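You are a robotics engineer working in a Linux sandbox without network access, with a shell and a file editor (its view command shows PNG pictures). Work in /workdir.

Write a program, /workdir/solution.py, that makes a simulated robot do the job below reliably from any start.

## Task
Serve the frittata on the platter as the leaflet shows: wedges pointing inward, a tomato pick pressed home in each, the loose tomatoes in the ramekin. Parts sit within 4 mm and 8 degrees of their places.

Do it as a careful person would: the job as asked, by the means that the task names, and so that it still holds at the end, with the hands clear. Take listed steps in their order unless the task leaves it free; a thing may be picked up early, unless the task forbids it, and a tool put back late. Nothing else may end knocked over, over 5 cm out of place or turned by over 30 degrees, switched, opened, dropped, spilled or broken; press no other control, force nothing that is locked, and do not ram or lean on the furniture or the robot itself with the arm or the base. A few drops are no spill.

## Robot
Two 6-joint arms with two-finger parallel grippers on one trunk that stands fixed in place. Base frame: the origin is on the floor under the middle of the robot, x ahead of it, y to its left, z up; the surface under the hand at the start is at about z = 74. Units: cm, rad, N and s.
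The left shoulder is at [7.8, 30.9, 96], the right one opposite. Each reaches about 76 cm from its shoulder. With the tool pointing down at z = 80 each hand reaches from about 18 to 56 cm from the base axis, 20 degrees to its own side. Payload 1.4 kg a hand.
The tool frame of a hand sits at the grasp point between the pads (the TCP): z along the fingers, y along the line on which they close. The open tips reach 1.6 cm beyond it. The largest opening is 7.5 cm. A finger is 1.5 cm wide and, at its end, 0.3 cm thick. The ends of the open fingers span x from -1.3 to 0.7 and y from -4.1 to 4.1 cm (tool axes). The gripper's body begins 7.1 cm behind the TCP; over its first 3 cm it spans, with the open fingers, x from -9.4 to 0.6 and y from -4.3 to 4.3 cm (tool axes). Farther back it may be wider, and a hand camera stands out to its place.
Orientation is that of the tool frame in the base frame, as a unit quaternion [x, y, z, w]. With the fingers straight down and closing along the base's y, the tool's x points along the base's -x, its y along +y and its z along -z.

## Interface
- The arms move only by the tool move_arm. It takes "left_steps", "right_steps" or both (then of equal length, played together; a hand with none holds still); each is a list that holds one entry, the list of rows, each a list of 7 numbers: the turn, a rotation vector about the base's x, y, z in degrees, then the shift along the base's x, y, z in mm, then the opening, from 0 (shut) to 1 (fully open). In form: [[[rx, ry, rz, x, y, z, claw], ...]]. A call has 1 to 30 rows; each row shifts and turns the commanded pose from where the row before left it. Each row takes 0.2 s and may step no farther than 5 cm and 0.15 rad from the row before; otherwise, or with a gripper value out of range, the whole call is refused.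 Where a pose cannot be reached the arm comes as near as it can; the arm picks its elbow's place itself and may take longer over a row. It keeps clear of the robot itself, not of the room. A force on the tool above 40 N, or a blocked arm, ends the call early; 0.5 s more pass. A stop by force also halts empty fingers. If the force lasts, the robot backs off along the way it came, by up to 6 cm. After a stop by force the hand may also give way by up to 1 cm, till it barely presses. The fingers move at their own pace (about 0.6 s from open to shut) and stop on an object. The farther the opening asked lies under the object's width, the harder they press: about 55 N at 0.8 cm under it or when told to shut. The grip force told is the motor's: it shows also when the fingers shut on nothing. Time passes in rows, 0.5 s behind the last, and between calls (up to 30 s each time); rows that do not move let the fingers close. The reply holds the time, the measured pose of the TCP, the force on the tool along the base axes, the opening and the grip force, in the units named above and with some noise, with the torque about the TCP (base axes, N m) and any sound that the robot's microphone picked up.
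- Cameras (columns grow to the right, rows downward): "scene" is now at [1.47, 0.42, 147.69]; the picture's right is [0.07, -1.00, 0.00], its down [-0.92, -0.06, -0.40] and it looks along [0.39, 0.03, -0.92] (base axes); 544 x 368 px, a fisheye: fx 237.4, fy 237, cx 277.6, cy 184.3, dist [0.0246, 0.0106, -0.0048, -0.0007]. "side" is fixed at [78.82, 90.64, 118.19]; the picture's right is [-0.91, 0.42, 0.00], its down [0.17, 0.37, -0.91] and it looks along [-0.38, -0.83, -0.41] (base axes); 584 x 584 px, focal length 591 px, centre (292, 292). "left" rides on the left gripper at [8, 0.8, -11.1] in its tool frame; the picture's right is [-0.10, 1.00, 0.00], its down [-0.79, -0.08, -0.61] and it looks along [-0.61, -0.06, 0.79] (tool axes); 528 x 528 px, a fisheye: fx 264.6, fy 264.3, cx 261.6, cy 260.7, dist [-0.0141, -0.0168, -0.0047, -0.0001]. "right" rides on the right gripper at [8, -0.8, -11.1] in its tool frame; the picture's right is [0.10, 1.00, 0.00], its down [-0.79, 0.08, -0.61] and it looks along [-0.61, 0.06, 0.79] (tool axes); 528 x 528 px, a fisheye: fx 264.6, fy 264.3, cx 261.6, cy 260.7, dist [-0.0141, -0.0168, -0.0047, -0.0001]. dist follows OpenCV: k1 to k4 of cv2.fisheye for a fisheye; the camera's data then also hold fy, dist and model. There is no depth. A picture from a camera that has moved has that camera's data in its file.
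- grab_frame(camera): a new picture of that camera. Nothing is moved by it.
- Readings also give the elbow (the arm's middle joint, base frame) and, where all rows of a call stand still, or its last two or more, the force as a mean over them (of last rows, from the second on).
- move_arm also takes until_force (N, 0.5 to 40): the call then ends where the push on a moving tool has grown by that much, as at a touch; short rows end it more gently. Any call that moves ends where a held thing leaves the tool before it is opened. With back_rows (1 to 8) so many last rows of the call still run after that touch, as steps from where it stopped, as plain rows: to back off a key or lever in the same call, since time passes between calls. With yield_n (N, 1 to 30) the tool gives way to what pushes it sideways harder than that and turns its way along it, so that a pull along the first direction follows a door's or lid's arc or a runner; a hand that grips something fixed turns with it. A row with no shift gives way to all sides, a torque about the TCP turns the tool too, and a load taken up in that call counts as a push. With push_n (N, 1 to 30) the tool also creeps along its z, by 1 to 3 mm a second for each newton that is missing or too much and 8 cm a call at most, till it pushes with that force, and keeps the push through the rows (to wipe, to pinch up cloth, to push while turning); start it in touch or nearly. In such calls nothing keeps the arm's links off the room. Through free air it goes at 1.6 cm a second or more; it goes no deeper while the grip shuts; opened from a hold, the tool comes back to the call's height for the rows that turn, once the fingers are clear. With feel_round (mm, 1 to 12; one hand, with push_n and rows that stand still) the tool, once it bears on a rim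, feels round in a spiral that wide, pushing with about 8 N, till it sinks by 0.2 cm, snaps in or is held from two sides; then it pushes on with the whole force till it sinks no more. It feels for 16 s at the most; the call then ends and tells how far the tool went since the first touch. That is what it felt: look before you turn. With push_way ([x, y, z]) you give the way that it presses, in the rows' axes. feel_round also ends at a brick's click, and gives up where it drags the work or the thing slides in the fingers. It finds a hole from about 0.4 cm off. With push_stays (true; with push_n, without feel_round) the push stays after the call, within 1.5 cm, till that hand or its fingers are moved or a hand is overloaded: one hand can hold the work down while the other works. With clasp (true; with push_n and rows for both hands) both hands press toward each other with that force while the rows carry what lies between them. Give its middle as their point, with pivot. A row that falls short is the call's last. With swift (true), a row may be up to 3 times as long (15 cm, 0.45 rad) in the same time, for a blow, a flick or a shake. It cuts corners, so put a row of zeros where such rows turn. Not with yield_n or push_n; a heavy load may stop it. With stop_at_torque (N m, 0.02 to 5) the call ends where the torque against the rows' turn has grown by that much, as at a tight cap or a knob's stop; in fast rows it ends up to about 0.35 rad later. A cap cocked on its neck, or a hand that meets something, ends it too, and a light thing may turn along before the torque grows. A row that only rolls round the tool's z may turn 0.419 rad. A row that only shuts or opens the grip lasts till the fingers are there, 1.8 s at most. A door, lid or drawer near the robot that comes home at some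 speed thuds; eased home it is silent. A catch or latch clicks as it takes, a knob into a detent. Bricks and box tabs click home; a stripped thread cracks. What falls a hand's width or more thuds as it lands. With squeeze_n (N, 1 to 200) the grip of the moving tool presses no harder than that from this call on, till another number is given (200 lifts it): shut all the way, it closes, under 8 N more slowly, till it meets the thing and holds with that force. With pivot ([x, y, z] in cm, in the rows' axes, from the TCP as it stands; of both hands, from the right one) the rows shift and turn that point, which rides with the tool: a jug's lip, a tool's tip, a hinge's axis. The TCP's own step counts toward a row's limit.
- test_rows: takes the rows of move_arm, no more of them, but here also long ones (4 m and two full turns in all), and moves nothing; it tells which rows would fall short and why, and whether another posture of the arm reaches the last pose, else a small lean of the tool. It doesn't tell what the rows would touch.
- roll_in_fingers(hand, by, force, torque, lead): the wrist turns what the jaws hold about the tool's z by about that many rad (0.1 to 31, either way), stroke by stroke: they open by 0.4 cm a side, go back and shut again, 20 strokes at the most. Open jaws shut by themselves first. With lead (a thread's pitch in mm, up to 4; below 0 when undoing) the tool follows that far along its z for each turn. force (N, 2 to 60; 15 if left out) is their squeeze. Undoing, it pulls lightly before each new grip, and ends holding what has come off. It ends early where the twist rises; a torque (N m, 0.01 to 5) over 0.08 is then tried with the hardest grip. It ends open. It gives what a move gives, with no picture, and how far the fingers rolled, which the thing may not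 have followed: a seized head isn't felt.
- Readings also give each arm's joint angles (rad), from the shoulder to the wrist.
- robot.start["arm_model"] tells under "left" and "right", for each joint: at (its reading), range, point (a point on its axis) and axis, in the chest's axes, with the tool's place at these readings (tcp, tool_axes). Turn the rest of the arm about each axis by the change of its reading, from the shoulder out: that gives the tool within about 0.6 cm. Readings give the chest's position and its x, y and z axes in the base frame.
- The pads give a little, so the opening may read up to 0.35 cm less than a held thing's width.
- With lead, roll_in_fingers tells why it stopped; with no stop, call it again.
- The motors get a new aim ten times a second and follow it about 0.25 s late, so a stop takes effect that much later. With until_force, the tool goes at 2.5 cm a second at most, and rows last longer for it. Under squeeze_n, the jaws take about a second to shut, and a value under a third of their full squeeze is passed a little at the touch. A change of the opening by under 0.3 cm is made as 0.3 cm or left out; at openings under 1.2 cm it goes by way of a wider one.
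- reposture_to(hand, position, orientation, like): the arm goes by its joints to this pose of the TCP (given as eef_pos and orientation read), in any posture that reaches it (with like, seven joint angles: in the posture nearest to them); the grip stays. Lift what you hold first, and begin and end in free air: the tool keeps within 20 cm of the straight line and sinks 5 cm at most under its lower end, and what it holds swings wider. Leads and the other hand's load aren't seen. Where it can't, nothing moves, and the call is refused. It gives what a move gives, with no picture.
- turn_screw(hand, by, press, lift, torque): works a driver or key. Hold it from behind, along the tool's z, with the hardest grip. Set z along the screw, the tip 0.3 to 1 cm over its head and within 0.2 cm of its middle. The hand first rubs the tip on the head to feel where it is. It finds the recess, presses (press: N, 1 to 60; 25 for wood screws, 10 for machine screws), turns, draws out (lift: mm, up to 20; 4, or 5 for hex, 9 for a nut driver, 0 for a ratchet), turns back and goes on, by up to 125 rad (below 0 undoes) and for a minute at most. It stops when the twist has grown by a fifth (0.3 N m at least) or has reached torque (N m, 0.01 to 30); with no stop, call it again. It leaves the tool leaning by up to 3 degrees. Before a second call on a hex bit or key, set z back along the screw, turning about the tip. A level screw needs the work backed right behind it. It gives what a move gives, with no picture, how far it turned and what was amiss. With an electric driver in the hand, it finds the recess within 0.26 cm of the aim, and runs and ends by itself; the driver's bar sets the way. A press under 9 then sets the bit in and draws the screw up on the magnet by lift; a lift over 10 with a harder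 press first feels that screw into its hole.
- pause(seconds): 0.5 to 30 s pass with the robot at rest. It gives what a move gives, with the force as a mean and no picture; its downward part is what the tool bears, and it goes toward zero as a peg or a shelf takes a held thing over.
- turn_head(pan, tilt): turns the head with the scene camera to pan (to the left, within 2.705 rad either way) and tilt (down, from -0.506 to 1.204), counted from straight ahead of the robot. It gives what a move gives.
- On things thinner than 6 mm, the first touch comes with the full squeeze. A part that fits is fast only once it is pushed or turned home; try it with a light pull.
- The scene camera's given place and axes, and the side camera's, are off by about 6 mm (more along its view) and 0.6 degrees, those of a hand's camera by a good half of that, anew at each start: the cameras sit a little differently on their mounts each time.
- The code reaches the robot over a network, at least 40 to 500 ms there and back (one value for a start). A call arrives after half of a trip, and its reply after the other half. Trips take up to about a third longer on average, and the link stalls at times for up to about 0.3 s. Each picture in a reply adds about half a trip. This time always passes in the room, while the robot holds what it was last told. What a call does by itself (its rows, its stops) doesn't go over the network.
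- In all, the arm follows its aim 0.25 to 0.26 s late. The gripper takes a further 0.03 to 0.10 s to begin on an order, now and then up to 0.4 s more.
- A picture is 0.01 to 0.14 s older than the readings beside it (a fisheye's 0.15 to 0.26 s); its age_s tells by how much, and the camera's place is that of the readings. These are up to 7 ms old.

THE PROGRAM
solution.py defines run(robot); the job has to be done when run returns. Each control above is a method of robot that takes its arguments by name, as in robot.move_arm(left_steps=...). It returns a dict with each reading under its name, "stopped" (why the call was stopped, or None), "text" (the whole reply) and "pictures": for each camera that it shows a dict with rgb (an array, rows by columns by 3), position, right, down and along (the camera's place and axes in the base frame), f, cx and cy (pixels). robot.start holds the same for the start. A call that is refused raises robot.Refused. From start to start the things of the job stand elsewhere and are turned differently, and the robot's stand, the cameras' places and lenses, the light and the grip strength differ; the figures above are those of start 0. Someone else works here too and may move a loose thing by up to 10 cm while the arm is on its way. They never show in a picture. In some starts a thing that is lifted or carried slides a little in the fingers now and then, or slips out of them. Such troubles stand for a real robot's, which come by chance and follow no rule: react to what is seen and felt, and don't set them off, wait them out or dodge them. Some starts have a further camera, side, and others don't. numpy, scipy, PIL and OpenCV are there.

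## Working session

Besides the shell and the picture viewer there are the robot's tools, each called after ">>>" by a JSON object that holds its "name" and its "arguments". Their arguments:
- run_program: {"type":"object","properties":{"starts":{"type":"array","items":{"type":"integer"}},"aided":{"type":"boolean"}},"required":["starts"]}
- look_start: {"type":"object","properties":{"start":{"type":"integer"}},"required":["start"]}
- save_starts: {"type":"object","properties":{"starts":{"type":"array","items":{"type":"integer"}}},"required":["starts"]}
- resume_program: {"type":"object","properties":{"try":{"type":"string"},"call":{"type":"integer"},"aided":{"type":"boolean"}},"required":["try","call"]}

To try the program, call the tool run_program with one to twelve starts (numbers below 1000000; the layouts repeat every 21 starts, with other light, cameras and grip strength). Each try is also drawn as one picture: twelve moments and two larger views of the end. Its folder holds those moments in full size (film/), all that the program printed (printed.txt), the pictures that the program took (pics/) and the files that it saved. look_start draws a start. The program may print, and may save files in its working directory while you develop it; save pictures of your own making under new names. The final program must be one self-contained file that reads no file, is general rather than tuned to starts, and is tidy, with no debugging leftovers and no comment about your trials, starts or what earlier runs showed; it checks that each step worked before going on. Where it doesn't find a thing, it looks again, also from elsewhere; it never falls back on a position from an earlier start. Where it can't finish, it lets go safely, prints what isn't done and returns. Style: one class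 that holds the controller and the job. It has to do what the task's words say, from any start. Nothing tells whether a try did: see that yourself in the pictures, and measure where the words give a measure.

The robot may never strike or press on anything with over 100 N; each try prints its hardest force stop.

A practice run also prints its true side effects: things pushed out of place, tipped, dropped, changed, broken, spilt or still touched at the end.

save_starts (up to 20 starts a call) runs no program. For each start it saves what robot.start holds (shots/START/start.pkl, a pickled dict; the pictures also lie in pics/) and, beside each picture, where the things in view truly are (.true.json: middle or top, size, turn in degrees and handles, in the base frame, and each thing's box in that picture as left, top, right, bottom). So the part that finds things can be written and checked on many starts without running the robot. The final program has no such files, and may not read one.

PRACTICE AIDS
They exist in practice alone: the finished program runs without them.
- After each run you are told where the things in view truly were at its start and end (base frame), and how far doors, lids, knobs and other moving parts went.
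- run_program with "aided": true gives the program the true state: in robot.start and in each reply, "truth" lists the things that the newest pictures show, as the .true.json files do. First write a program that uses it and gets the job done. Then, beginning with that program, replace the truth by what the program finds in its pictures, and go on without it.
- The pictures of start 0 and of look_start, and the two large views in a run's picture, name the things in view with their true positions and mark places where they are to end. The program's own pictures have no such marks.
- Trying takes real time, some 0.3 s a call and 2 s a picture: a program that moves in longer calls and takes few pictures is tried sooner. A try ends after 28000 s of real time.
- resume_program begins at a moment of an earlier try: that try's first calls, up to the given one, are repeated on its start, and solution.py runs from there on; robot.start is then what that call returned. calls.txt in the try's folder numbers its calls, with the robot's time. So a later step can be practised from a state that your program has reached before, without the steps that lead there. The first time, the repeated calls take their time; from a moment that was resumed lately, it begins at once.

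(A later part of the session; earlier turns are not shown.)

```bash
cd /workdir && cat src/e_motion.py src/f_look.py
```

```text
# ---------------------------------------------------------------- the controller and the job

HOME = {"left": pose(DOWNWARD, [29, 36, 97]), "right": pose(DOWNWARD, [29, -29, 97])}
# Postures of the survey: the TCP's place, then yaw, bank and tilt in degrees.
SURVEY = {
    "right": [(33, -33, 100, 15, -10, 35), (40, -9, 90, 15, 40, 45), (44, 2, 89, -25, -5, 40), (33, -22, 88, -40, 0, 0),
              (57, -27, 89, 0, -10, 30), (59, -31, 89, 5, -5, 20), (55, -11, 88, 75, 10, 40), (33, 1, 89, 70, -10, 15),
              (48, -33, 91, 70, -10, -25), (48, -22, 87, 110, 0, -20), (33, -34, 88, 50, -10, -15)],
    "left": [(37, 46, 92, 10, 5, 10), (42, 8, 88, 0, -15, 45), (42, 9, 89, 65, 0, -20), (38, 18, 87, 40, 0, -25),
             (57, 20, 90, -20, -35, 30), (54, 40, 98, 0, -5, 25), (49, 42, 93, -25, -20, 30), (30, 46, 92, 0, -30, 35),
             (41, 22, 89, -75, 40, 45), (54, 40, 90, -80, 15, -25), (48, -1, 95, -90, 20, 10)],
}
ORDER = ("ramekin", "tomato", "wedge", "pick")
PATIENCE = 14
SQUEEZES = {"ramekin": 20, "tomato": 3, "wedge": 3, "pick": 3}


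def survey_poses(arm):
    return [pose(tool_rotation(*deg(row[3:])), row[:3]) for row in SURVEY[arm.name]]


class FrittataServer:
    """Drives both arms and does the job. A step that goes wrong raises RuntimeError and is tried anew."""

    def __init__(self, robot):
        self.robot, self.reply = robot, robot.start
        self.left, self.right = self.arms = [read_arm(robot.start, hand) for hand in HANDS]
        for arm in self.arms:
            arm.command = read_angles(arm, self.read_pose(arm))
            arm.seat = inverse(self.read_pose(arm)) @ camera_pose(robot.start["pictures"][arm.name])
            arm.way, arm.claw, arm.load, arm.held, arm.grip = np.zeros(6), 1.0, None, None, 0.0
            arm.lag, arm.lag_doubt = np.r_[LAG_MEAN.ravel(), np.zeros(6)], np.diag(np.r_[LAG_SPREAD ** 2, np.diag(OFFSET_DOUBT)])
        self.take(robot.start)
        self.scene = Record(things=[], field=distance_field(unknown_heights()), lane=None)
        self.platter, self.lost = None, []
        self.troubled, self.failures = False, Counter()

    # ------------------------------------------------------------ readings and commands

    def read_pose(self, arm):
        return pose(Rotation.from_quat(self.reply[arm.name + "_orientation"]).as_matrix(), self.reply[arm.name + "_eef_pos"])

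    def take(self, reply):
        self.reply = reply
        for arm in self.arms:
            arm.reading, arm.gap = read_angles(arm, self.read_pose(arm)), reply[arm.name + "_finger_gap"]

    def other(self, arm):
        return self.right if arm is self.left else self.left

    def send(self, arms, commands, **options):
        """Plays a list of commanded joint angles for each arm; tells whether all of it ran."""
        paths = [np.clip([arm.command, *path], np.maximum(arm.low, [-9, -9, 0.05, -9, -9, -9]) + 0.005,
                         arm.high - 0.005) for arm, path in zip(arms, commands)]
        coarse, times = [tool_pose(arm, path) for arm, path in zip(arms, paths)], [0]
        for i in range(len(paths[0]) - 1):
            twists = np.array([twist_to(poses[i], poses[i + 1]) for poses in coarse])
            count = int(max(norm(twists[:, :3]).max() / 0.125, norm(twists[:, 3:]).max() / 4)) + 1
            times += list(i + np.arange(1, count + 1) / count)
        paths = [np.stack([np.interp(times, np.arange(len(path)), joint) for joint in path.T], -1) for path in paths]
        for first in range(0, len(times) - 1, 30):
            rows = {}
            for arm, path in zip(arms, paths):
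                poses = tool_pose(arm, np.vstack([arm.command, path[first + 1:first + 31]]))
                rows[arm.name + "_steps"] = [[np.r_[np.degrees(step[:3]), 10 * step[3:], arm.claw].tolist()
                                              for step in map(twist_to, poses, poses[1:])]]
            self.take(self.robot.move_arm(**rows, **options))
            short = re.search(r"out of reach.*?row (\d+)", self.reply["text"])
            for arm, path in zip(arms, paths):
                arm.command = path[first:first + 31][int(short[1]) if short else -1]
                arm.lag_doubt[24:, 24:] += OFFSET_DOUBT * bool(short)
            if self.reply["stopped"]:
                self.take_stop()
            if self.reply["stopped"] or short:
                return False
        return True

    def take_stop(self):
        """After a stop the robot counts its rows from where the hands are."""
        for arm in self.arms:
            arm.command, arm.lag[24:] = arm.reading, 0
            arm.lag_doubt[24:], arm.lag_doubt[:, 24:] = 0, 0
            arm.lag_doubt[24:, 24:] = OFFSET_DOUBT
            if arm.load and "(%s hand): the held thing left" % arm.name in self.reply["stopped"]:
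                self.lose_load(arm)

    def follow(self, arms, paths, touching=False, **options):
        """Leads the arms through true joint angles, with commands that allow for their flaws and their friction.

        At the end the joints are eased, or else the next jolt would make them slip on.
        """
        commands, ways = [], []
        for arm, path in zip(arms, paths):
            at, way, steps = true_angles(arm), np.zeros(6), []
            for goal in path:
                moving = (np.abs(goal - at) > 0.002) | (way * (goal - at) > 0)
                way, at = np.where(moving, np.sign(goal - at), way), np.where(moving, goal, at)
                reading, flank = at, np.where(way, way, arm.way)
                for _ in range(2):
                    reading = reading + at - true_angles(arm, reading, flank)
                steps.append(command_for(arm, reading, np.where(way, way, REST_DRIVE * flank)))
            commands.append(steps + steps[-1:] * 3 + [command_for(arm, reading, REST_DRIVE * flank)])
            ways.append(way)
        arrived = self.send(arms, commands, **options)
        for arm, way, steps in zip(arms, ways, commands):
            arm.way = np.where(way, way, arm.way)
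            if arrived and not touching and way.any():
                self.learn_lag(arm, steps[-2], way)
        if not arrived:
            raise RuntimeError(self.reply["stopped"] or "a pose was out of reach")

    @staticmethod
    def learn_lag(arm, command, way):
        """A Kalman step on how far the joints that moved trail their command."""
        terms = lag_terms(arm, arm.reading, way)[way != 0]
        surprise = (command - arm.reading)[way != 0] * 1e3 - terms @ arm.lag
        arm.lag_doubt[24:, 24:] += np.diag([0.02] * 3 + [0.3] * 3)
        spread = terms @ arm.lag_doubt @ terms.T + 6 * np.eye(len(terms))
        if surprise @ np.linalg.solve(spread, surprise) > 60:
            arm.lag_doubt[24:, 24:] += np.diag([20] * 3 + [50] * 3) ** 2
            spread = terms @ arm.lag_doubt @ terms.T + 6 * np.eye(len(terms))
        gain = arm.lag_doubt @ terms.T @ np.linalg.inv(spread)
        arm.lag += gain @ surprise
        arm.lag_doubt -= gain @ terms @ arm.lag_doubt

    def fingers(self, arms, gap, squeeze=20):
        for arm in arms:
            arm.claw = min(gap / FULL_GAP, 1.0)
        for _ in range(1 if gap else 2):
            self.send(arms, [[arm.command] for arm in arms], squeeze_n=squeeze)

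    def relax(self, arms):
        """Takes the push out of arms that were sent farther than they got."""
        self.send(arms, [[command_for(arm, arm.reading, REST_DRIVE * arm.way)] * 2 for arm in arms])

    # ------------------------------------------------------------ moves

    def swing(self, arm, *stations):
        """Goes through postures by the joints."""
        arm.slack = np.zeros(6)
        path, pace = [true_angles(arm)], 0.06 if arm.load else 0.09
        for station in stations:
            start = path[-1]
            path += [start + t * (station - start) for t in eased(int(4 + np.abs(station - start).max() / pace))]
        self.follow([arm], [path[1:]])

    def line(self, arm, goal, pace=1.2, **options):
        """Leads the tool straight to a pose."""
        start = true_pose(arm)
        twist = twist_to(start, goal)
        count = int(max(6, 2 + norm(twist[3:]) / pace, 2 + norm(twist[:3]) / 0.06))
        self.follow([arm], [joint_angles(arm, np.array([nudged(start, t * twist) for t in eased(count)]))], **options)

    def settle(self, arm, goal, tolerance=0.12, point=PAD, tries=4, **options):
        """Brings a point of the tool to where it is in this pose, with less heed to its height."""
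        for _ in range(tries):
            q = true_angles(arm)
            lack = norm((apply(goal, point) - apply(tool_pose(arm, q), point)) * [1, 1, 0.5])
            step = trim(arm, q, goal, point)
            if lack < tolerance or not step.any():
                return
            if lack > 0.6:
                self.line(arm, goal, **options)
            else:
                self.follow([arm], [q + np.outer(eased(6), step)], **options)

    def descend(self, arm, goal, height=1.6):
        self.settle(arm, backed(goal, height), 0.2, tries=2)
        self.settle(arm, goal)

    def rise(self, arm, height=HOVER):
        tool = true_pose(arm)
        self.line(arm, shifted(tool, height * UP) if arm.load else backed(tool, height), touching=True)

    def hover(self, arm, goal):
        self.travel(arm, joint_angles(arm, shifted(goal, HOVER * UP) if arm.load else backed(goal, HOVER)))

    def travel(self, arm, goal):
        """Goes to a posture by the first of several ways that keeps clear of everything."""
        start, other, load = true_angles(arm), self.other(arm), load_points(arm)
        gap = arm.gap if arm.load else arm.claw * FULL_GAP
        needed = min(1.5, clearance(self.scene, arm, np.array([start, goal]), gap, load).min() - 0.15)
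        room = min(-0.15, joint_room(arm, start) - 0.02)
        for stations in detours(arm, start, goal):
            path = np.vstack([np.linspace(a, b, int(3 + np.abs(b - a).max() / 0.03)) for a, b in zip([start] + stations, stations)])
            if clearance(self.scene, arm, path, gap, load).min() >= needed and joint_room(arm, path).min() > room:
                if arms_apart(arm, path, other, true_angles(other)).min() < min(2, arms_apart(arm, start, other, true_angles(other)) - 0.5):
                    self.park(other)
                return self.swing(arm, *stations)
        raise RuntimeError("no free way for the %s arm" % arm.name)

    def park(self, arm):
        if norm(pos(true_pose(arm)) - pos(HOME[arm.name])) > 3:
            self.travel(arm, joint_angles(arm, HOME[arm.name]))

    # ------------------------------------------------------------ looking

    def all(self, *kinds, home=None):
        return [thing for thing in self.scene.things if thing.kind in kinds and home in (None, thing.home)]

    def look(self, arm):
        view = make_view(self.robot.grab_frame(camera=arm.name)["pictures"][arm.name], arm, self.other(arm))
        arm.reading = view.reading
        return view

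    def survey(self):
        """Looks over the whole table, finds the things, maps all else and calibrates the arms."""
        views, things = [], self.scene.things
        for arm in self.arms:
            if things:
                self.park(arm)
            self.swing(arm, joint_angles(arm, HOME[arm.name]))
        for shift in (0, 3, -3)[:1 if things else 3]:
            for arm in self.arms:
                for tool in survey_poses(arm):
                    self.swing(arm, joint_angles(arm, shifted(tool, [-abs(shift), shift, abs(shift)])))
                    views.append(self.look(arm))
                self.swing(arm, joint_angles(arm, HOME[arm.name]))
                arm.table = table_colour([view for view in views if view.arm is arm])
            things[:] = still_there(views, things)
            make_out(views, things, self.arms)
            if not any(missing(things, kind) for kind in COUNTS):
                break
        for arm in self.arms:
            arm.flaw_mean, arm.flaw_hold = arm.flaws, 1e6 * np.diag(FLAW_SPREAD ** -2)
        if not self.all("platter"):
            raise RuntimeError("the platter was not found")
        self.platter, self.lost = self.all("platter")[0], []
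        align_ribs(views, self.platter, but(things, self.platter))
        self.scene.field = distance_field(map_heights(views, things))
        return views

    def lose(self, thing):
        self.scene.things = but(self.scene.things, thing)
        self.lost.append(thing)

    def lose_load(self, arm):
        arm.load.pose = true_pose(arm) @ arm.held
        self.lost.append(arm.load)
        arm.load = None

    def seek(self, thing):
        """Looks for a lost thing around its last place, and then over the whole table."""
        point, views = np.r_[thing.pose[:2, 3], TABLE + 1], []
        arm = min(self.arms, key=lambda arm: norm(point - arm.base))
        for count in range(5 if thing.kind != "platter" else 0):
            self.travel(arm, viewpoint(self.scene, arm, point, views, distances=(8, 12) if count < 3 else (14, 18)))
            views.append(self.look(arm))
            if count in (2, 4):
                self.scene.things += find_things(views, self.scene.things)
                if not missing(self.scene.things, thing.kind):
                    return
        self.survey()

    def move_platter(self, frame):
        for thing in [thing for thing in self.scene.things if rides(self.platter, thing)]:
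            thing.pose = frame @ inverse(self.platter.pose) @ thing.pose
        self.platter.pose = frame

    def observe(self, arm, focus=(), loose=(), reach=30):
        """Takes a picture where the hand is, and fits what it holds, the things in focus and the hand's own place to it."""
        view, others = self.look(arm), []
        if arm.load:
            arm.load.pose = view.tool @ arm.held
            adjust([view], [tie(arm.load, 0.08, 0.08, 0.15, 0.15)], (6, 3, 1.5), reach=16)
            arm.held, others = inverse(view.tool) @ arm.load.pose, [arm.load]
        self.refit([view], focus, loose, others, reach)
        arm.slack = view.slack
        return view

    def refit(self, views, focus=(), loose=(), others=(), reach=30):
        """Fits the things in focus anew, of which the loose ones may be a little off; those around them are landmarks."""
        things = self.scene.things
        near = [thing for thing in things if among(thing, focus) or any(
            norm(pos(thing.pose) - pos(view.tool)) < 14 + 1.5 * thing.parts[0].size for view in views)]
        before = [thing.pose for thing in near]
        for thing in loose:
            adjust(views, [let_rest(thing)], (5, 2.5), [*others, *but(things, thing)], reach)
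        adjust(views, [hold_still(thing, among(thing, loose)) for thing in near], (4, 2, 1.2), [*others, *but(things, *near)],
               arms=[arm for arm in self.arms if any(view.arm is arm for view in views)])
        if among(self.platter, focus):
            align_ribs(views, self.platter, [*others, *but(things, self.platter)], 12 if among(self.platter, loose) else 3)
        after, gone = [thing.pose for thing in near], [thing for thing in focus if vanished(thing, things)]
        for thing, frame in zip(near, before):
            thing.pose = frame
        for thing in gone:
            if reach < 30 or not among(thing, loose):
                return self.refit(views, focus, [*but(loose, thing), thing], others)
            self.lose(thing)
            raise RuntimeError("the %s is not where it was" % thing.kind)
        for thing, frame in sorted(zip(near, after), key=lambda pair: pair[0] is not self.platter):
            if among(thing, [*loose, self.platter]) and among(thing, focus) and thing.due > 16:
                if thing is self.platter:
                    self.move_platter(frame)
                thing.pose = frame

    def inspect(self, arm, thing, count=2):
        """Looks at a thing from several sides and fits its pose anew."""
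        views = []
        for _ in range(count):
            self.travel(arm, viewpoint(self.scene, arm, pos(thing.pose), views))
            views.append(self.look(arm))
        self.refit(views, [thing], [thing])
        return views
```

```bash
cd /workdir && cat src/g_handle.py src/h_job.py; cat dev/wrap_dev.py; cat dev/s7.py; cat mk.sh rs.sh lg.sh
```

```text
    # ------------------------------------------------------------ handling things

    def take_up(self, grasp):
        """Looks at the thing from above its grasp, goes down, grips it and lifts it."""
        arm, thing, planned = grasp.arm, grasp.thing, grasp.thing.pose
        arm.claw, thing.tries = grasp.gap / FULL_GAP, thing.tries + 1
        self.hover(arm, grasp.tool)
        self.observe(arm, [thing], [thing])
        tool = shifted(grasp.tool, pos(thing.pose) - pos(planned))
        if norm(twist_to(planned, thing.pose) * [5, 5, 5, 1, 1, 1]) > 1.2:
            raise RuntimeError("the %s has shifted" % thing.kind)
        self.descend(arm, tool)
        self.fingers([arm], 0, SQUEEZES[thing.kind])
        if not grasp.gap - 3.3 < arm.gap < grasp.gap - 0.25 or (grasp.gap > 2.4 and arm.gap < 0.15):
            raise RuntimeError("the grip on the %s failed" % thing.kind)
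        self.observe(arm, [thing], [thing], 12)
        arm.load, arm.held, arm.grip, thing.home = thing, inverse(true_pose(arm)) @ thing.pose, arm.gap, False
        self.scene.things = but(self.scene.things, thing)
        self.rise(arm)

    def choose_release(self, arm, places):
        arm.load.pose = true_pose(arm) @ arm.held
        release = plan_release(self.scene, arm, places())
        if release is None:
            raise RuntimeError("the %s cannot be set down as it is held" % arm.load.kind)
        return release

    def set_down(self, arm, places, focus=()):
        """Sets what the hand holds on the best of the places, which a function lists, and looks where it came to lie."""
        thing = arm.load
        for _ in range(3):
            release = self.choose_release(arm, places)
            if norm(twist_to(true_pose(arm), shifted(release.frame @ inverse(arm.held), HOVER * UP)) * [6, 6, 6, 1, 1, 1]) < 2:
                break
            self.hover(arm, release.frame @ inverse(arm.held))
            self.observe(arm, focus)
        local = inverse(self.platter.pose) @ release.frame

        def goal(height):
            return shifted(self.platter.pose @ local @ inverse(arm.held), height * UP)

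        self.line(arm, goal(1.5))
        if focus:
            self.observe(arm, focus)
        self.settle(arm, goal(0.6), 0.15, pos(arm.held), 2)
        self.line(arm, goal(-0.1), touching=True)
        self.settle(arm, goal(-0.1), 0.15, pos(arm.held), 3, touching=True)
        self.let_go(arm, release.gap)
        thing.pose = shifted(thing.pose, -fall(thing) * UP)
        self.observe(arm, [*focus, thing], [thing], 12)

    def let_go(self, arm, gap):
        arm.load.pose = true_pose(arm) @ arm.held
        self.scene.things.append(arm.load)
        arm.load = None
        self.fingers([arm], gap)
        self.rise(arm)

    def lay_aside(self, arm, user):
        arm.load.laid_aside, arm.load.tries = True, arm.load.tries - 1
        self.set_down(arm, lambda: spare_places(self.scene, arm, user, arm.load))

    def shove(self, arm, wedge, push):
        arm.claw = 0.0
        self.hover(arm, push.start)
        self.observe(arm, [wedge], [wedge])
        self.descend(arm, push.start)
        self.line(arm, push.end, 0.4, touching=True)
        self.line(arm, shifted(true_pose(arm), 0.8 * unit(pos(push.start) - pos(push.end)) + 0.5 * UP), touching=True)
        self.rise(arm)
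        wedge.pose = push.after
        self.lose(wedge)

    def slide_platter(self, goal):
        """Moves the platter a stretch toward a place; a filled one so slowly that nothing on it shifts."""
        way = (goal - pos(self.platter.pose)) * [1, 1, 0]
        way /= np.ceil(norm(way) / 7)
        slides = [slide for slide in (plan_slide(self.scene, arm, self.platter, way) for arm in self.arms) if slide]
        if not slides:
            raise RuntimeError("the platter's rim cannot be reached")
        slide, planned = min(slides, key=lambda slide: slide.cost), pos(self.platter.pose)
        arm, slide.arm.claw = slide.arm, 0.0
        self.hover(arm, slide.start)
        self.observe(arm, [self.platter], [self.platter])
        if norm(pos(self.platter.pose) - planned) > 1:
            raise RuntimeError("the platter has shifted")
        self.descend(arm, shifted(slide.start, pos(self.platter.pose) - planned))
        start, stroke = true_pose(arm), pos(slide.end) - pos(slide.start)
        steps = steady(int(norm(stroke) / (0.03 if self.all("wedge", home=True) else 0.25)))
        try:
            self.follow([arm], [joint_angles(arm, shifted(start, np.outer(steps, stroke)))], touching=True)
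        finally:
            self.move_platter(shifted(self.platter.pose, max((pos(true_pose(arm)) - pos(start)) @ unit(way) - 1.2, 0) * unit(way)))
            self.line(arm, shifted(true_pose(arm), 0.15 * UP - 0.8 * unit(way)), touching=True)
            self.rise(arm)
            self.observe(arm, [self.platter], [self.platter])

    def pivot(self, arm):
        """While one hand holds a pick lightly by its tomato, a fingertip of the other swings its stick downward."""
        helper = self.other(arm)
        tool, rotation = plan_pivot(self.scene, arm, helper)
        self.travel(arm, joint_angles(arm, tool))
        self.observe(arm)
        helper.claw, aim = 0.0, TIP_ANGLE + deg(15)
        for _ in range(3):
            tool, first = true_pose(arm), tip_angle(arm.held) + deg(35)
            self.travel(helper, joint_angles(helper, peg_poses(tool, arm.held, rotation, np.array([first]), 9.0)[0]))
            self.settle(helper, peg_poses(tool, arm.held, rotation, np.array([first]), 2.5)[0], 0.25, tries=2)
            sweep = np.linspace(first, aim, int(3 + (first - aim) / 0.1))
            path = [peg_poses(tool, arm.held, rotation, sweep[:1], back) for back in (1.6, 0.8, 0.2)]
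            self.follow([helper], [joint_angles(helper, np.concatenate(path + [peg_poses(tool, arm.held, rotation, sweep)]))], touching=True)
            path = [peg_poses(tool, arm.held, rotation, sweep[-1:] + deg(12), back) for back in (0, 1, 2.5, 4.5, 7, 9)]
            self.follow([helper], [joint_angles(helper, np.concatenate(path))], touching=True)
            arm.held = pose(about(1, TIP_ANGLE - tip_angle(arm.held)) @ rot(arm.held), pos(arm.held))
            self.observe(arm)
            if tip_angle(arm.held) < TIP_ANGLE + deg(10):
                break
            aim -= tip_angle(arm.held) - TIP_ANGLE
        self.fingers([arm], 0, 22)

    def press(self, arm, force):
        """Adds a downward push at the tip of the held pick; the joints give way as far as it loads them."""
        give = jacobian(arm, arm.reading, apply(arm.held, PICK_TIP))[:3].T @ (-force * UP) / STIFFNESS
        return self.send([arm], [[arm.command + give * step for step in (0.25, 0.5, 0.75, 1, 1, 1)]])

    def pierce(self, arm, wedge):
        """Leads the held pick into the hole of a wedge and presses it home."""
        pick = arm.load
        self.hover(arm, shifted(self.choose_release(arm, lambda: pick_places(wedge, arm.held)).frame @ inverse(arm.held), 1.5 * UP))
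        self.observe(arm, [wedge], [wedge])
        release = self.choose_release(arm, lambda: pick_places(wedge, arm.held))

        def goal(height):
            upright = turn_between(rot(true_pose(arm)) @ arm.held[:3, 2], UP) @ rot(true_pose(arm))
            return placed(upright, pos(arm.held), apply(wedge.pose, PICK_SEAT) + height * UP)

        self.line(arm, shifted(release.frame @ inverse(arm.held), 3.0 * UP))
        self.observe(arm, [wedge], [wedge])
        self.settle(arm, goal(2.5), 0.1, apply(arm.held, PICK_TIP))
        self.line(arm, goal(-0.1), 0.5, touching=True)
        if apply(true_pose(arm), pos(arm.held))[2] > apply(wedge.pose, PICK_SEAT)[2] + 1.2:
            raise RuntimeError("the pick missed the hole")
        for _ in range(7):
            self.press(arm, 5)
            if "snap" in self.reply["text"] or self.reply["stopped"]:
                break
        snapped = "snap" in self.reply["text"]
        self.relax([arm])
        if not snapped:
            raise RuntimeError("the pick did not go home")
        self.let_go(arm, release.gap)
        self.scene.things, wedge.parts = but(self.scene.things, pick), PIERCED_WEDGE
        self.observe(arm, [wedge, self.platter], [wedge], 12)
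        wedge.home = False

    # ------------------------------------------------------------ the job

    def best_grasp(self, arm, things, places, limit):
        """A good grasp on one of the things, the nearest first; `places` tells for each where it is to go."""
        options = []
        for thing in things:
            grasp = plan_grasp(self.scene, arm, thing, places(thing))
            if grasp and grasp.cost < limit:
                grasp.cost += 1.5 * thing.tries
                options.append(grasp)
                if grasp.cost < 1.5:
                    break
        return min(options, key=lambda grasp: grasp.cost, default=None)

    def fetch(self, arm, kind, places):
        """Takes up a thing of this kind; where none can be taken as it lies, makes one handier and returns nothing."""
        things = sorted(self.all(kind, home=False), key=lambda thing: norm(pos(thing.pose) - pos(self.platter.pose)))
        things = self.strays(kind)[:1] or things
        grasp = self.best_grasp(arm, [thing for thing in things if not on_its_side(thing)], lambda thing: places, 7)
        if grasp is None:
            return self.make_handy(arm, things)
        self.take_up(grasp)
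        return grasp.thing

    def make_handy(self, user, things):
        """Moves one of the things to a free place near the arm that is to use it, or else gives one a push."""
        for thing in things:
            if on_its_side(thing) and thing.laid_aside:
                return self.topple(user, thing)
        for arm in (user, self.other(user)):
            grasp = self.best_grasp(arm, things, lambda thing: spare_places(self.scene, arm, user, thing), 20)
            if grasp:
                self.take_up(grasp)
                return self.lay_aside(arm, user)
        for thing in things:
            if on_its_side(thing):
                return self.topple(user, thing)
            push = plan_shove(self.scene, user, thing) if thing.kind == "wedge" else None
            if push:
                return self.shove(user, thing, push)
        raise RuntimeError("no %s can be reached" % things[0].kind)

    def topple(self, arm, wedge):
        """Finds the face of a wedge that has the hole, and pushes the wedge over so that this face is up."""
        faces, views = [wedge.pose, wedge.pose @ pose(about(0, np.pi), np.zeros(3))], []
        for face in faces:
            self.travel(arm, viewpoint(self.scene, arm, apply(face, HOLE), (), unit(face[:3, 2] + 0.6 * UP), (4, 7)))
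            views.append(self.look(arm))
        self.refit(views, [wedge], [wedge])
        faces = [make_thing("wedge", wedge.pose @ pose(about(0, angle), np.zeros(3))) for angle in FLIPS]
        wedge.pose = max(faces, key=lambda face: hole_depth(views, face, but(self.scene.things, wedge))).pose
        push = plan_shove(self.scene, arm, wedge)
        if push is None:
            raise RuntimeError("a wedge cannot be pushed off its side")
        self.shove(arm, wedge, push)

    def clear(self, things):
        """Lays one of these things aside; tells whether there was any."""
        for thing in things:
            if thing.tries < 4:
                thing.tries += 1
                self.make_handy(self.left if thing.kind == "wedge" else self.right, [thing])
                return True
        return False

    def bring_platter(self, goal):
        """Takes one step toward having the platter at a place."""
        lane = np.linspace(pos(self.platter.pose), goal, 12)
        if not self.clear(thing for thing in self.all(*ORDER) if in_the_way(thing, lane, 1.2) and not rides(self.platter, thing)):
            self.slide_platter(goal)

    def strays(self, *kinds):
        """The things of these kinds that lie on or against the platter, but not in their place."""
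        return [thing for thing in self.all(*kinds, home=False) if in_the_way(thing, pos(self.platter.pose), 0.3)]

    def serve(self, kind):
        if abs(self.platter.pose[0, 3] - self.scene.lane[-1, 0]) > 2:
            self.bring_platter(self.scene.lane[-1])
        elif not self.clear(self.strays(*ORDER[ORDER.index(kind) + 1:])):
            getattr(self, "serve_" + kind)()

    def serve_ramekin(self):
        if self.fetch(self.right, "ramekin", ramekin_places(self.platter)):
            self.set_down(self.right, lambda: ramekin_places(self.platter), [self.platter])

    def serve_tomato(self):
        ramekin = self.all("ramekin", home=True)[0]
        if self.fetch(self.right, "tomato", None):
            self.set_down(self.right, lambda: tomato_places(self.right, self.platter, ramekin, self.all("tomato")), [ramekin])

    def serve_wedge(self):
        """Fills the slot in which a wedge lies amiss, or else the farthest empty one."""
        spots, strays = pos(slots(self.platter)), self.strays("wedge")[:1]
        costs = norm(spots - pos(strays[0].pose)) if strays else -norm(spots - self.left.base)
        for wedge in but(self.all("wedge"), *strays):
            costs[distance_to(wedge, spots) < 2.2] = np.inf

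        def places():
            return Record(frames=slots(self.platter)[[costs.argmin()]], costs=np.zeros(1))

        if np.isinf(costs.min()):
            self.make_handy(self.left, strays)
        elif self.fetch(self.left, "wedge", places()):
            self.set_down(self.left, places, [self.platter])

    def bare_wedges(self):
        return [wedge for wedge in self.all("wedge", home=True) if not pierced(wedge)]

    def serve_pick(self):
        arm = self.right
        wedge = max(self.bare_wedges(), key=lambda wedge: norm(pos(wedge.pose) - arm.base))
        if self.fetch(arm, "pick", None):
            self.pivot(arm)
            self.pierce(arm, wedge)

    def next_step(self):
        """The name of the first thing that is still to be done and has not failed too often, and the method for it."""
        for kind in ORDER:
            for thing in self.all(kind, home=False):
                thing.home = in_place(self.scene.things, self.platter, thing, 0.2 + 0.04 * thing.tries)
        ready = {"ramekin": True, "tomato": self.all("ramekin", home=True), "wedge": True, "pick": self.bare_wedges()}
        for kind in ORDER:
            if self.all(kind, home=False) and ready[kind] and self.failures[kind] < PATIENCE:
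                return kind, lambda: self.serve(kind)
        if norm(self.scene.lane[0] - pos(self.platter.pose)) > 3.8 and self.failures["platter"] < PATIENCE:
            return "platter", lambda: self.bring_platter(self.scene.lane[2])
        return None, None

    def recover(self):
        """Frees the hands after a step went wrong, and looks for whatever got lost."""
        for arm in self.arms:
            if arm.load and arm.gap < 0.4 * arm.grip:
                self.lose_load(arm)
            if not arm.load and arm.claw == 0 and arm.gap > 0.1:
                self.fingers([arm], arm.gap + 1.4)
            if clearance(self.scene, arm, true_angles(arm)[None], arm.gap, load_points(arm))[0] < 1.5:
                self.rise(arm)
        for arm in self.arms:
            if arm.load:
                self.lay_aside(arm, arm)
        while self.lost:
            thing = self.lost.pop()
            if missing(self.scene.things, thing.kind):
                self.seek(thing)

    def step(self):
        """Does the next step; tells whether there was one."""
        name = "recovery"
        try:
            if self.failures[name] < PATIENCE and (self.troubled or self.lost):
                self.recover()
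            self.troubled = False
            name, action = self.next_step()
            if name:
                action()
        except RuntimeError as trouble:
            print("trying again:", trouble)
            self.failures[name] += 1
            self.troubled = True
        return name is not None

    def begin(self):
        self.survey()
        self.scene.lane = np.linspace(pos(self.platter.pose), workplace(self.scene, self.arms, self.platter), 12)


import pickle, copy, os, json, time, glob, traceback, sys
np.set_printoptions(precision=2, suppress=True, linewidth=220)
DBG = None
def dbg(*a):
    print(*a, file=DBG, flush=True)
class Counting:
    def __init__(s, robot, n): s.r, s.n, s.start, s.Refused, s.truth, s.clock = robot, n, robot.start, robot.Refused, [], 0
    def __getattr__(s, name):
        f = getattr(s.r, name)
        def call(**k):
            r = f(**k); s.n += 1; s.clock = r.get("clock", s.clock)
            if r.get("truth"): s.truth = r["truth"]
            for ln in r["text"].split("\n"):
                if name != "grab_frame" and not ln.startswith(('clock', 'left_', 'right_', 'chest', 'head pan', 'left joints allow', 'right joints allow', 'stops so far')): dbg('   TEXT', s.n, ln[:200])
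            return r
        return call
def yawd(T): return round(float(np.degrees(heading(T[:3, 0]))), 1)
class Dev(FrittataServer):
    def say(s, *a): dbg('[%d %.0fs]' % (s.robot.n, s.robot.clock), *a)
    def truth_of(s, t):
        m = [u for u in s.robot.truth if u['name'].split()[-1] == t.kind]
        if not m: return ''
        u = min(m, key=lambda u: norm(np.array(u['centre']) - pos(t.pose)))
        return 'true %s %s/%s' % (u['centre'], u['yaw'], u['tilt'])
    def overlay(s, view, tag):
        k = 1.5; im = cv2.resize((255 * (view.rgb[..., ::-1] / 255.) ** .75).astype(np.uint8), None, fx=k, fy=k, interpolation=cv2.INTER_CUBIC)
        for t in s.scene.things + [a.load for a in s.arms if a.load]:
            for part in t.parts:
                P, _ = outline(part, apply(inverse(t.pose), pos(view.eye)))
                for p in project(view, apply(t.pose, P))[::2]: cv2.circle(im, tuple(np.int32((p.clip(-999, 2000) * k - .5) * 16)), 12, (255, 255, 0), -1, cv2.LINE_AA, 4)
        os.makedirs('ov', exist_ok=True); cv2.imwrite('ov/%04d_%s.jpg' % (s.robot.n, tag), im)
    def observe(s, arm, focus=(), loose=(), *a):
        before = [t.pose for t in focus]; held = arm.held; s.seen = None
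        state = copy.deepcopy(dict(arms=s.arms, things=s.scene.things, focus=focus, loose=loose, platter=s.platter))
        try: return super().observe(arm, focus, loose, *a)
        finally:
            v = s.seen; s.overlay(v, arm.name[0])
            os.makedirs('obs', exist_ok=True); pickle.dump((state, arm.name, s.pic, s.robot.truth), open('obs/%04d.pkl' % s.robot.n, 'wb'))
            s.say('  obs', arm.name[0], 'slack', v.slack * 1e3, *['| %s %s %s d%s m%.2f/%d %s' % (t.kind, pos(t.pose), yawd(t.pose), twist_to(b, t.pose) * [57, 57, 57, 1, 1, 1], t.match, t.due, s.truth_of(t)) for t, b in zip(focus, before)],
                  *(['| HELD %s d%s m%.2f/%d b%.0f %s' % (pos(arm.held), twist_to(held, arm.held) * [57, 57, 57, 1, 1, 1], arm.load.match, arm.load.due, np.degrees(tip_angle(arm.held)), s.truth_of(arm.load))] if arm.load else []))
    def look(s, arm):
        s.pic = s.robot.grab_frame(camera=arm.name)["pictures"][arm.name]; s.seen = make_view(s.pic, arm, s.other(arm)); arm.reading = s.seen.reading; return s.seen
    def follow(s, arms, paths, touching=False, **k):
        pre = [dict(hand=a.name, n=s.robot.n, q0=a.reading, c0=a.command, w0=a.way, t0=true_angles(a), goal=np.array(p)[-1], rows=len(p), touching=touching) for a, p in zip(arms, paths)]
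        try: super().follow(arms, paths, touching, **k)
        finally:
            with open('follow.pkl', 'ab') as f:
                for a, d in zip(arms, pre): pickle.dump(dict(d, q1=a.reading, c1=a.command, w1=a.way, t1=true_angles(a), F=s.reply[a.name + '_ft_force'], loads=joint_loads(a, a.reading)), f)
    def settle(s, arm, goal, *a, **k):
        n = s.robot.n; super().settle(arm, goal, *a, **k); p = a[1] if len(a) > 1 else PAD; s.say('  settle', arm.name[0], s.robot.n - n, apply(goal, p) - apply(true_pose(arm), p))
    def fingers(s, arms, gap, squeeze=20):
        super().fingers(arms, gap, squeeze); s.say('  fingers %.1f' % gap, [(a.gap, s.reply[a.name + '_gripper_force']) for a in arms])
    def press(s, arm, force):
        r = super().press(arm, force); s.say('  press', s.reply[arm.name + '_ft_force'], apply(true_pose(arm), pos(arm.held))); return r
    def take_up(s, g):
        R = rot(g.tool) @ DOWNWARD; bank = np.arcsin(R[2, 1]); yaw = heading(R[:, 1]) - np.pi / 2; m = (about(2, yaw) @ about(0, bank)).T @ R
        s.say('TAKE', g.arm.name, g.thing.kind, pos(g.thing.pose), 'gap %.1f cost %.1f' % (g.gap, g.cost), 'ybt', np.degrees([wrap(yaw), bank, np.arctan2(m[2, 0], m[0, 0])]).round(), 'at', apply(inverse(g.thing.pose) @ g.tool, PAD)); super().take_up(g)
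    def choose_release(s, arm, places):
        r = super().choose_release(arm, places); s.say('  release', pos(r.frame), yawd(r.frame), 'gap %.1f cost %.1f' % (r.gap, r.cost)); return r
    def tr(s, tag=''):
        s.robot.grab_frame(camera='scene'); T = s.robot.truth; p = [u for u in T if 'platter' in u['name']][0]; a = np.radians(p['yaw'] + 90); out = []
        for u in T:
            d = np.array(u['centre']) - p['centre']
            if 'wedge' in u['name'] and norm(d[:2]) < 13:
                k = int(np.floor((heading(d) - a) / SECTOR)) % 6; mid = (k + .5) * SECTOR + a; out.append((k, *((d @ about(2, mid))[:2] - [9.08, 0]).round(1).tolist(), round(np.degrees(wrap(np.radians(u['yaw']) - mid)))))
        s.say('TR', tag, p['centre'], p['yaw'], sorted(out))
    def save(s):
        for a in s.arms: a.seen = None
        d = {k: v for k, v in vars(s).items() if k not in ('robot', 'seen', 'pic', 'reply')}; d['scene'] = Record(things=s.scene.things, field=None, lane=s.scene.lane); d['reply'] = {k: v for k, v in s.reply.items() if k != 'pictures'}
        if getattr(s, 'field_id', None) != id(s.scene.field):
            s.field_id = id(s.scene.field); s.field_file = d['field_file'] = os.path.abspath('field%d.npy' % s.robot.n); np.save(s.field_file, s.scene.field.astype(np.float16))
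        os.makedirs('ck', exist_ok=True); pickle.dump((s.robot.n, d), open('ck/%04d.pkl' % s.robot.n, 'wb'))
for name in ('pivot', 'pierce', 'slide_platter', 'shove', 'topple', 'seek', 'survey', 'recover', 'lay_aside', 'set_down', 'park'):
    def make(name):
        def f(s, *a, **k):
            s.say(name.upper()); return getattr(FrittataServer, name)(s, *a, **k)
        return f
    setattr(Dev, name, make(name))
def run(robot):
    global DBG
    DBG = open('dbg.txt', 'w'); cfg = json.load(open('/workdir/dev/cfg.json')); t0 = time.time()
    if robot.start['clock'] > 0.5:
        n, d = pickle.load(open(cfg['resume'], 'rb')); s = Dev.__new__(Dev); vars(s).update(d); s.robot = Counting(robot, n)
        s.scene.field = np.load(s.field_file).astype(np.float32); s.field_id = id(s.scene.field)
    else:
        s = Dev(Counting(robot, 0)); s.begin(); s.say('found', {k: len(s.all(k)) for k in COUNTS}, pos(s.platter.pose), yawd(s.platter.pose), s.scene.lane[-1])
    import builtins; old = builtins.print
    def both(*a, **k):
        if 'file' not in k: s.say('PRINT', *a)
        old(*a, **k)
    globals()['print'] = both
    try:
        if cfg.get('script'): exec(open(cfg["script"]).read(), dict(globals(), s=s))
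        else:
            for i in range(cfg.get('steps', 200)):
                s.save(); s.say('STEP', i, {k: len(s.all(k, home=True)) for k in ORDER}, sum(map(pierced, s.scene.things)), 'real %.0f' % (time.time() - t0))
                if not s.step(): break
                if sum(s.failures.values()) > cfg.get('fails', 99): break
        s.save()
    except Exception:
        dbg(traceback.format_exc()); old(traceback.format_exc()[-700:])
    old('calls', s.robot.n, [len(s.all(k, home=True)) for k in ORDER[:3]], sum(map(pierced, s.scene.things)), 'real %.0f' % (time.time() - t0))
s.save(); s.failures['tomato']=s.failures['pick']=PATIENCE
for i in range(40):
    n=len(s.all('wedge')); s.say('STEP',i)
    if not s.step() or sum(s.failures.values())>2*PATIENCE+5: break
    if s.strays('wedge') or s.all('wedge',home=True): s.tr()
#!/bin/bash
# mk.sh [wrapper]: builds lib.py (no run) and solution.py
cd /workdir; cat src/[a-y]_*.py > dev/lib.py
if [ -n "$1" ]; then cat dev/lib.py dev/wrap_$1.py > solution.py; else cat dev/lib.py src/z_run.py > solution.py; fi
python -c "import ast;ast.parse(open('solution.py').read())"; wc -l solution.py
#!/bin/bash
# rs.sh RUN CALL [steps] [fails] [script]
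cd /workdir; f=$(ls -d runs/$1*/ck/$(printf %04d $2).pkl); echo "{\"resume\":\"/workdir/$f\",\"steps\":${3:-200},\"fails\":${4:-2},\"script\":\"$5\"}" > dev/cfg.json; cat dev/cfg.json; ./mk.sh dev
#!/bin/bash
# lg.sh RUN [from call] [to call] [width]
f=$(ls -d /workdir/runs/$1*/dbg.txt | tail -1)
sed 's/slack \[[^]]*\]//; s/  */ /g; s/\[ /[/g; s/ \]/]/g' $f | awk -v a=${2:-0} -v b=${3:-99999} '{ if (match($0,/^\[[0-9]+/)) n=substr($0,2,RLENGTH-1)+0; if (n>=a && n<=b) print }' | cut -c1-${4:-330}
```

View /workdir/start0/pics/000_side.png

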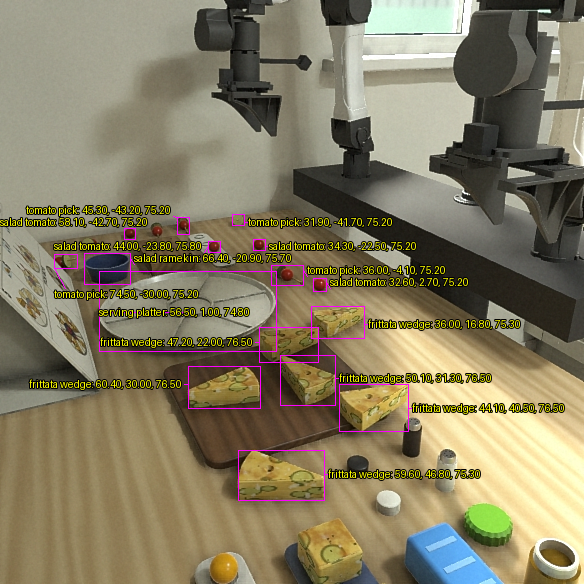

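View /workdir/start0/pics/000_scene.png

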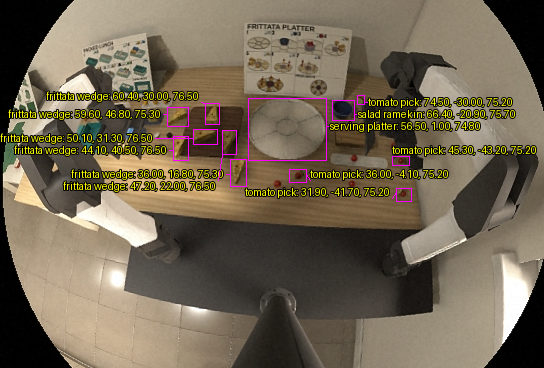

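```bash
cd /workdir && grep -n "def rim_grips" -A32 src_bak2/d_plan.py; grep -n "def plan_turn" -A32 src_bak2/d_plan.py; grep -n "def turn_platter" -A50 src_bak2/g_handle.py; ls runs | tail -20; cat dev/g4.py; cat dev/wt.py
```

```text
221:def rim_grips(scene, arm, platter, frames):
222-    """The best pinches on the rim with which the hand can follow the platter through these poses."""
223-    around, flip, lean, tilt = grid(deg(np.arange(0, 360, 3)), FLIPS, deg([10, 20, 30]), deg(np.arange(-40, 41, 10)))
224-    seats = pose(about(2, around - np.pi / 2) @ about(0, -lean), 14.12 * polar(around) + 1.03 * UP)
225-    grips = seats @ placed(tool_rotation(flip, 0 * flip, tilt), FINGERTIP, np.zeros(3))
226-    costs = np.max([entry_strain(arm, frame @ grips) for frame in frames], 0) + 3 * (lean - 0.45) ** 2 + tilt ** 2
227-    order = np.argsort(costs)[:min(np.isfinite(costs).sum(), 900)]
228-    grips, costs = grips[order], costs[order]
229-    aside = without(scene, platter, *(thing for thing in scene.things if thing.home))
230-    rooms = [entry_room(scene, arm, frames[0] @ grips, RIM_GAP)] + [entry_room(aside, arm, frame @ grips, RIM_GAP) for frame in frames[1:]]
231-    costs = costs + crowding(np.min(rooms, 0) + 0.15)
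232-    order = np.argsort(costs)[:min(np.isfinite(costs).sum(), 120)]
233-    return grips[order], costs[order]
234-
235-
236-def plan_turn(scene, arms, platter, frames):
237-    """A pinch on the rim for each hand, in the platter's frame: far apart, and clear of each other."""
238-    (lefts, left_costs), (rights, right_costs) = (rim_grips(scene, arm, platter, frames) for arm in arms)
239-    i, j = grid(np.arange(len(lefts)), np.arange(len(rights)))
240-    costs = left_costs[i] + right_costs[j] + (np.maximum(26 - norm(pos(lefts[i]) - pos(rights[j])), 0) / 7) ** 2
241-
242-    def surcharge(k):
243-        left, right = joint_angles(arms[0], frames[:, None] @ lefts[i[k]]), joint_angles(arms[1], frames[:, None] @ rights[j[k]])
244-        return crowding(arms_apart(arms[0], left, arms[1], right).min(0) - 2.5)
245-
246-    best, _ = cheapest(costs, surcharge, 15000)
247-    return None if best is None else [lefts[i[best]], rights[j[best]]]
248-
249-
250-PEG = np.array([0.1, 0.0, 0.7])
251-PEG_RADIUS = 3.1
252-# A pick is turned in the fingers until its tip leans by this much from their way.
253-TIP_ANGLE = deg(30)
236:def plan_turn(scene, arms, platter, frames):
237-    """A pinch on the rim for each hand, in the platter's frame: far apart, and clear of each other."""
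238-    (lefts, left_costs), (rights, right_costs) = (rim_grips(scene, arm, platter, frames) for arm in arms)
239-    i, j = grid(np.arange(len(lefts)), np.arange(len(rights)))
240-    costs = left_costs[i] + right_costs[j] + (np.maximum(26 - norm(pos(lefts[i]) - pos(rights[j])), 0) / 7) ** 2
241-
242-    def surcharge(k):
243-        left, right = joint_angles(arms[0], frames[:, None] @ lefts[i[k]]), joint_angles(arms[1], frames[:, None] @ rights[j[k]])
244-        return crowding(arms_apart(arms[0], left, arms[1], right).min(0) - 2.5)
245-
246-    best, _ = cheapest(costs, surcharge, 15000)
247-    return None if best is None else [lefts[i[best]], rights[j[best]]]
248-
249-
250-PEG = np.array([0.1, 0.0, 0.7])
251-PEG_RADIUS = 3.1
252-# A pick is turned in the fingers until its tip leans by this much from their way.
253-TIP_ANGLE = deg(30)
254-
255-
256-def peg_poses(tool, held, rotation, angles, back=0.0):
257-    """Poses of the helping hand whose shut fingertips lie across the stick of a held pick at these angles."""
258-    offsets = PEG_RADIUS * np.stack([np.sin(angles), np.full(len(angles), -held[1, 2]), np.cos(angles)], -1)
259-    return placed(rotation, PEG + back * UP, apply(tool, pos(held) + offsets))
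260-
261-
262-def plan_pivot(scene, arm, helper):
263-    """Where the two hands meet to turn a pick: the holding hand's pose and the helping hand's rotation."""
264-    spots = np.stack(grid(np.arange(34, 45, 2), np.arange(-16, 1, 2), TABLE + np.arange(8, 15)), -1)
265-    yaw = heading(spots - helper.base)
266-    tools = placed(tool_rotation(yaw + np.pi / 2, 0 * yaw, deg(10) + 0 * yaw), PAD, spots)
267-    rotations = about(2, yaw) @ about(1, deg(-65)) @ about(2, -np.pi / 2) @ DOWNWARD
268-    pegs = joint_angles(helper, np.array([peg_poses(tool, arm.held, rotation, deg([150, 90, 30])) for tool, rotation in zip(tools, rotations)]))
75:    def turn_platter(self, sectors):
76-        """Both hands pinch the rim and turn the platter by one sector, one way or the other."""
77-        angle = sectors * SECTOR + wrap(heading(self.origin[:3, 0]) - heading(self.platter.pose[:3, 0]), SECTOR)
78-        grips = plan_turn(self.scene, self.arms, self.platter, turning(self.platter, pos(self.origin), angle, np.linspace(0, 1, 5)))
79-        if grips is None:
80-            raise RuntimeError("the rim cannot be pinched")
81-        for arm in self.arms:
82-            arm.claw = RIM_GAP / FULL_GAP
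83-        for arm, grip in zip(self.arms, grips):
84-            self.hover(arm, self.platter.pose @ grip)
85-        for arm, grip in zip(self.arms, grips):
86-            self.hover(arm, self.platter.pose @ grip)
87-            self.observe(arm, [self.platter])
88-            self.descend(arm, self.platter.pose @ grip)
89-        self.fingers(self.arms, 0, 30)
90-        if not all(0.15 < arm.gap < 1.4 for arm in self.arms):
91-            raise RuntimeError("a hand missed the rim")
92-        grips = [inverse(self.platter.pose) @ true_pose(arm) for arm in self.arms]
93-        goal = turning(self.platter, pos(self.origin), angle, np.ones(1))[0]
94-        aim = nudged(goal, np.r_[0.06 * angle * UP, 0, 0, 0])
95-        try:
96-            for count in (22, 6, 6):
97-                frames = turning(self.platter, pos(aim), twist_to(self.platter.pose, aim)[2], eased(count))
98-                self.follow(self.arms, [joint_angles(arm, frames @ grip) for arm, grip in zip(self.arms, grips)], touching=True)
99-                self.follow_pinches(grips)
100-                lack = twist_to(self.platter.pose, goal)
101-                if norm(lack * [0, 0, 14, 1, 1, 0]) < 0.6:
102-                    break
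103-                aim = nudged(aim, lack)
104-        finally:
105-            self.follow_pinches(grips)
106-            self.relax(self.arms)
107-            self.fingers(self.arms, RIM_GAP)
108-            for arm in self.arms:
109-                self.rise(arm)
110-            self.observe(self.left, [self.platter], [self.platter])
111-
112-    def follow_pinches(self, grips):
113-        """Moves the model of the platter to where the hands that pinch its rim have brought it."""
114-        were = np.array([apply(self.platter.pose @ grip, PAD) for grip in grips])
115-        are = np.array([apply(true_pose(arm), PAD) for arm in self.arms])
116-        motion = placed(about(2, heading(are[1] - are[0]) - heading(were[1] - were[0])), were.mean(0) * [1, 1, 0], are.mean(0) * [1, 1, 0])
117-        self.move_platter(motion @ self.platter.pose)
118-
119-    def pivot(self, arm):
120-        """While one hand holds a pick lightly by its tomato, a fingertip of the other swings its stick downward."""
121-        helper = self.other(arm)
122-        tool, rotation = plan_pivot(self.scene, arm, helper)
123-        self.travel(arm, joint_angles(arm, tool))
124-        self.observe(arm)
125-        helper.claw, aim = 0.0, TIP_ANGLE + deg(15)
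014_start17
014_start18
014_start19
015_start0
016_start0
017_start0
018_start0
019_start0
020_start0
021_start0
021_start8
022_start8
023_start8
024_start2
024_start3
025_start2
025_start8
026_start2
026_start8
027_start8
from off import *
from g1 import ybt
def world(n):
    arms,views,things,T=pickle.load(open(f'/workdir/dev/w{n}.pkl','rb')); H=np.load(f'/workdir/dev/h{n}.npy')[-len(MAP):]; H[:10]=H[10]
    for t in things: t.home=False; t.parts=SHAPES[t.kind]
    for a in arms: a.slack=np.zeros(6); a.load=None
    pl=things[0]; pl.pose=pose(np.eye(3),pos(pl.pose))
    sc=Record(field=distance_field(H),things=things,lane=None); sc.lane=np.linspace(pos(pl.pose),workplace(sc,arms,pl),12); return arms,sc
if __name__=='__main__':
  for n in map(int,sys.argv[1:]):
    arms,scene=world(n); L,R=arms; pl=scene.things[0]; t0=time.time(); out=[]
    for t in scene.things:
        if t.kind in FIXTURES: continue
        arm=L if t.kind=='wedge' else R
        places={'wedge':Record(frames=slots(pl)[2:3],costs=[0]),'ramekin':ramekin_places(pl)}.get(t.kind)
        p=None if on_its_side(t) else plan_grasp(scene,arm,t,places); s='%s%.1f'%(t.kind[0],p.cost) if p else t.kind[0]+'-'
        if not p or p.cost>5:
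            p=plan_grasp(scene,arm,t,spare_places(scene,arm,arm,t)); s+='/S%.1f'%p.cost if p else '/S-'
            if not p and t.kind=='wedge':
                p=plan_shove(scene,arm,t); s+='/P%.1f'%p.cost if p else '/P-'
            if not p or p.cost>8: s+='(%.0f,%.0f)'%tuple(pos(t.pose)[:2])
        out.append(s)
    print(n,' '.join(out),flush=True)
# trace of the true places of things on the platter, in its frame
from off import *
run=sys.argv[1]; last={}; 
def local(truth):
    p=[u for u in truth if 'platter' in u['name']]
    if not p: return None
    p=p[0]; out=[]
    for u in truth:
        d=np.array(u['centre'])-p['centre']; a=np.radians(p['yaw']+90)
        if 'wedge' in u['name'] and norm(d[:2])<13:
            ang=heading(d)-a; k=int(np.floor(ang/SECTOR))%6; mid=(k+.5)*SECTOR+a; e=(d@about(2,mid))[:2]-[9.08,0]
            out.append((k,e,np.degrees(wrap(np.radians(u['yaw'])-mid)),u['tilt'],u['centre'][2]))
        if 'ramekin' in u['name'] and norm(d[:2])<5: out.append((9,(d@about(2,a))[:2],0,u['tilt'],u['centre'][2]))
    return out
for f in sorted(glob.glob(f'/workdir/runs/{run}*/obs/*.pkl')):
    st,hand,pic,truth=pickle.load(open(f,'rb'))
    for k,e,y,t,z in local(truth) or []:
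        if z<76.7 and (k not in last or norm(e-last[k][0])>.22 or abs(y-last[k][1])>2.5):
            print(int(f[-8:-4]),hand[0],'slot',k,e.round(1),round(y),t,z); last[k]=(e,y)
```

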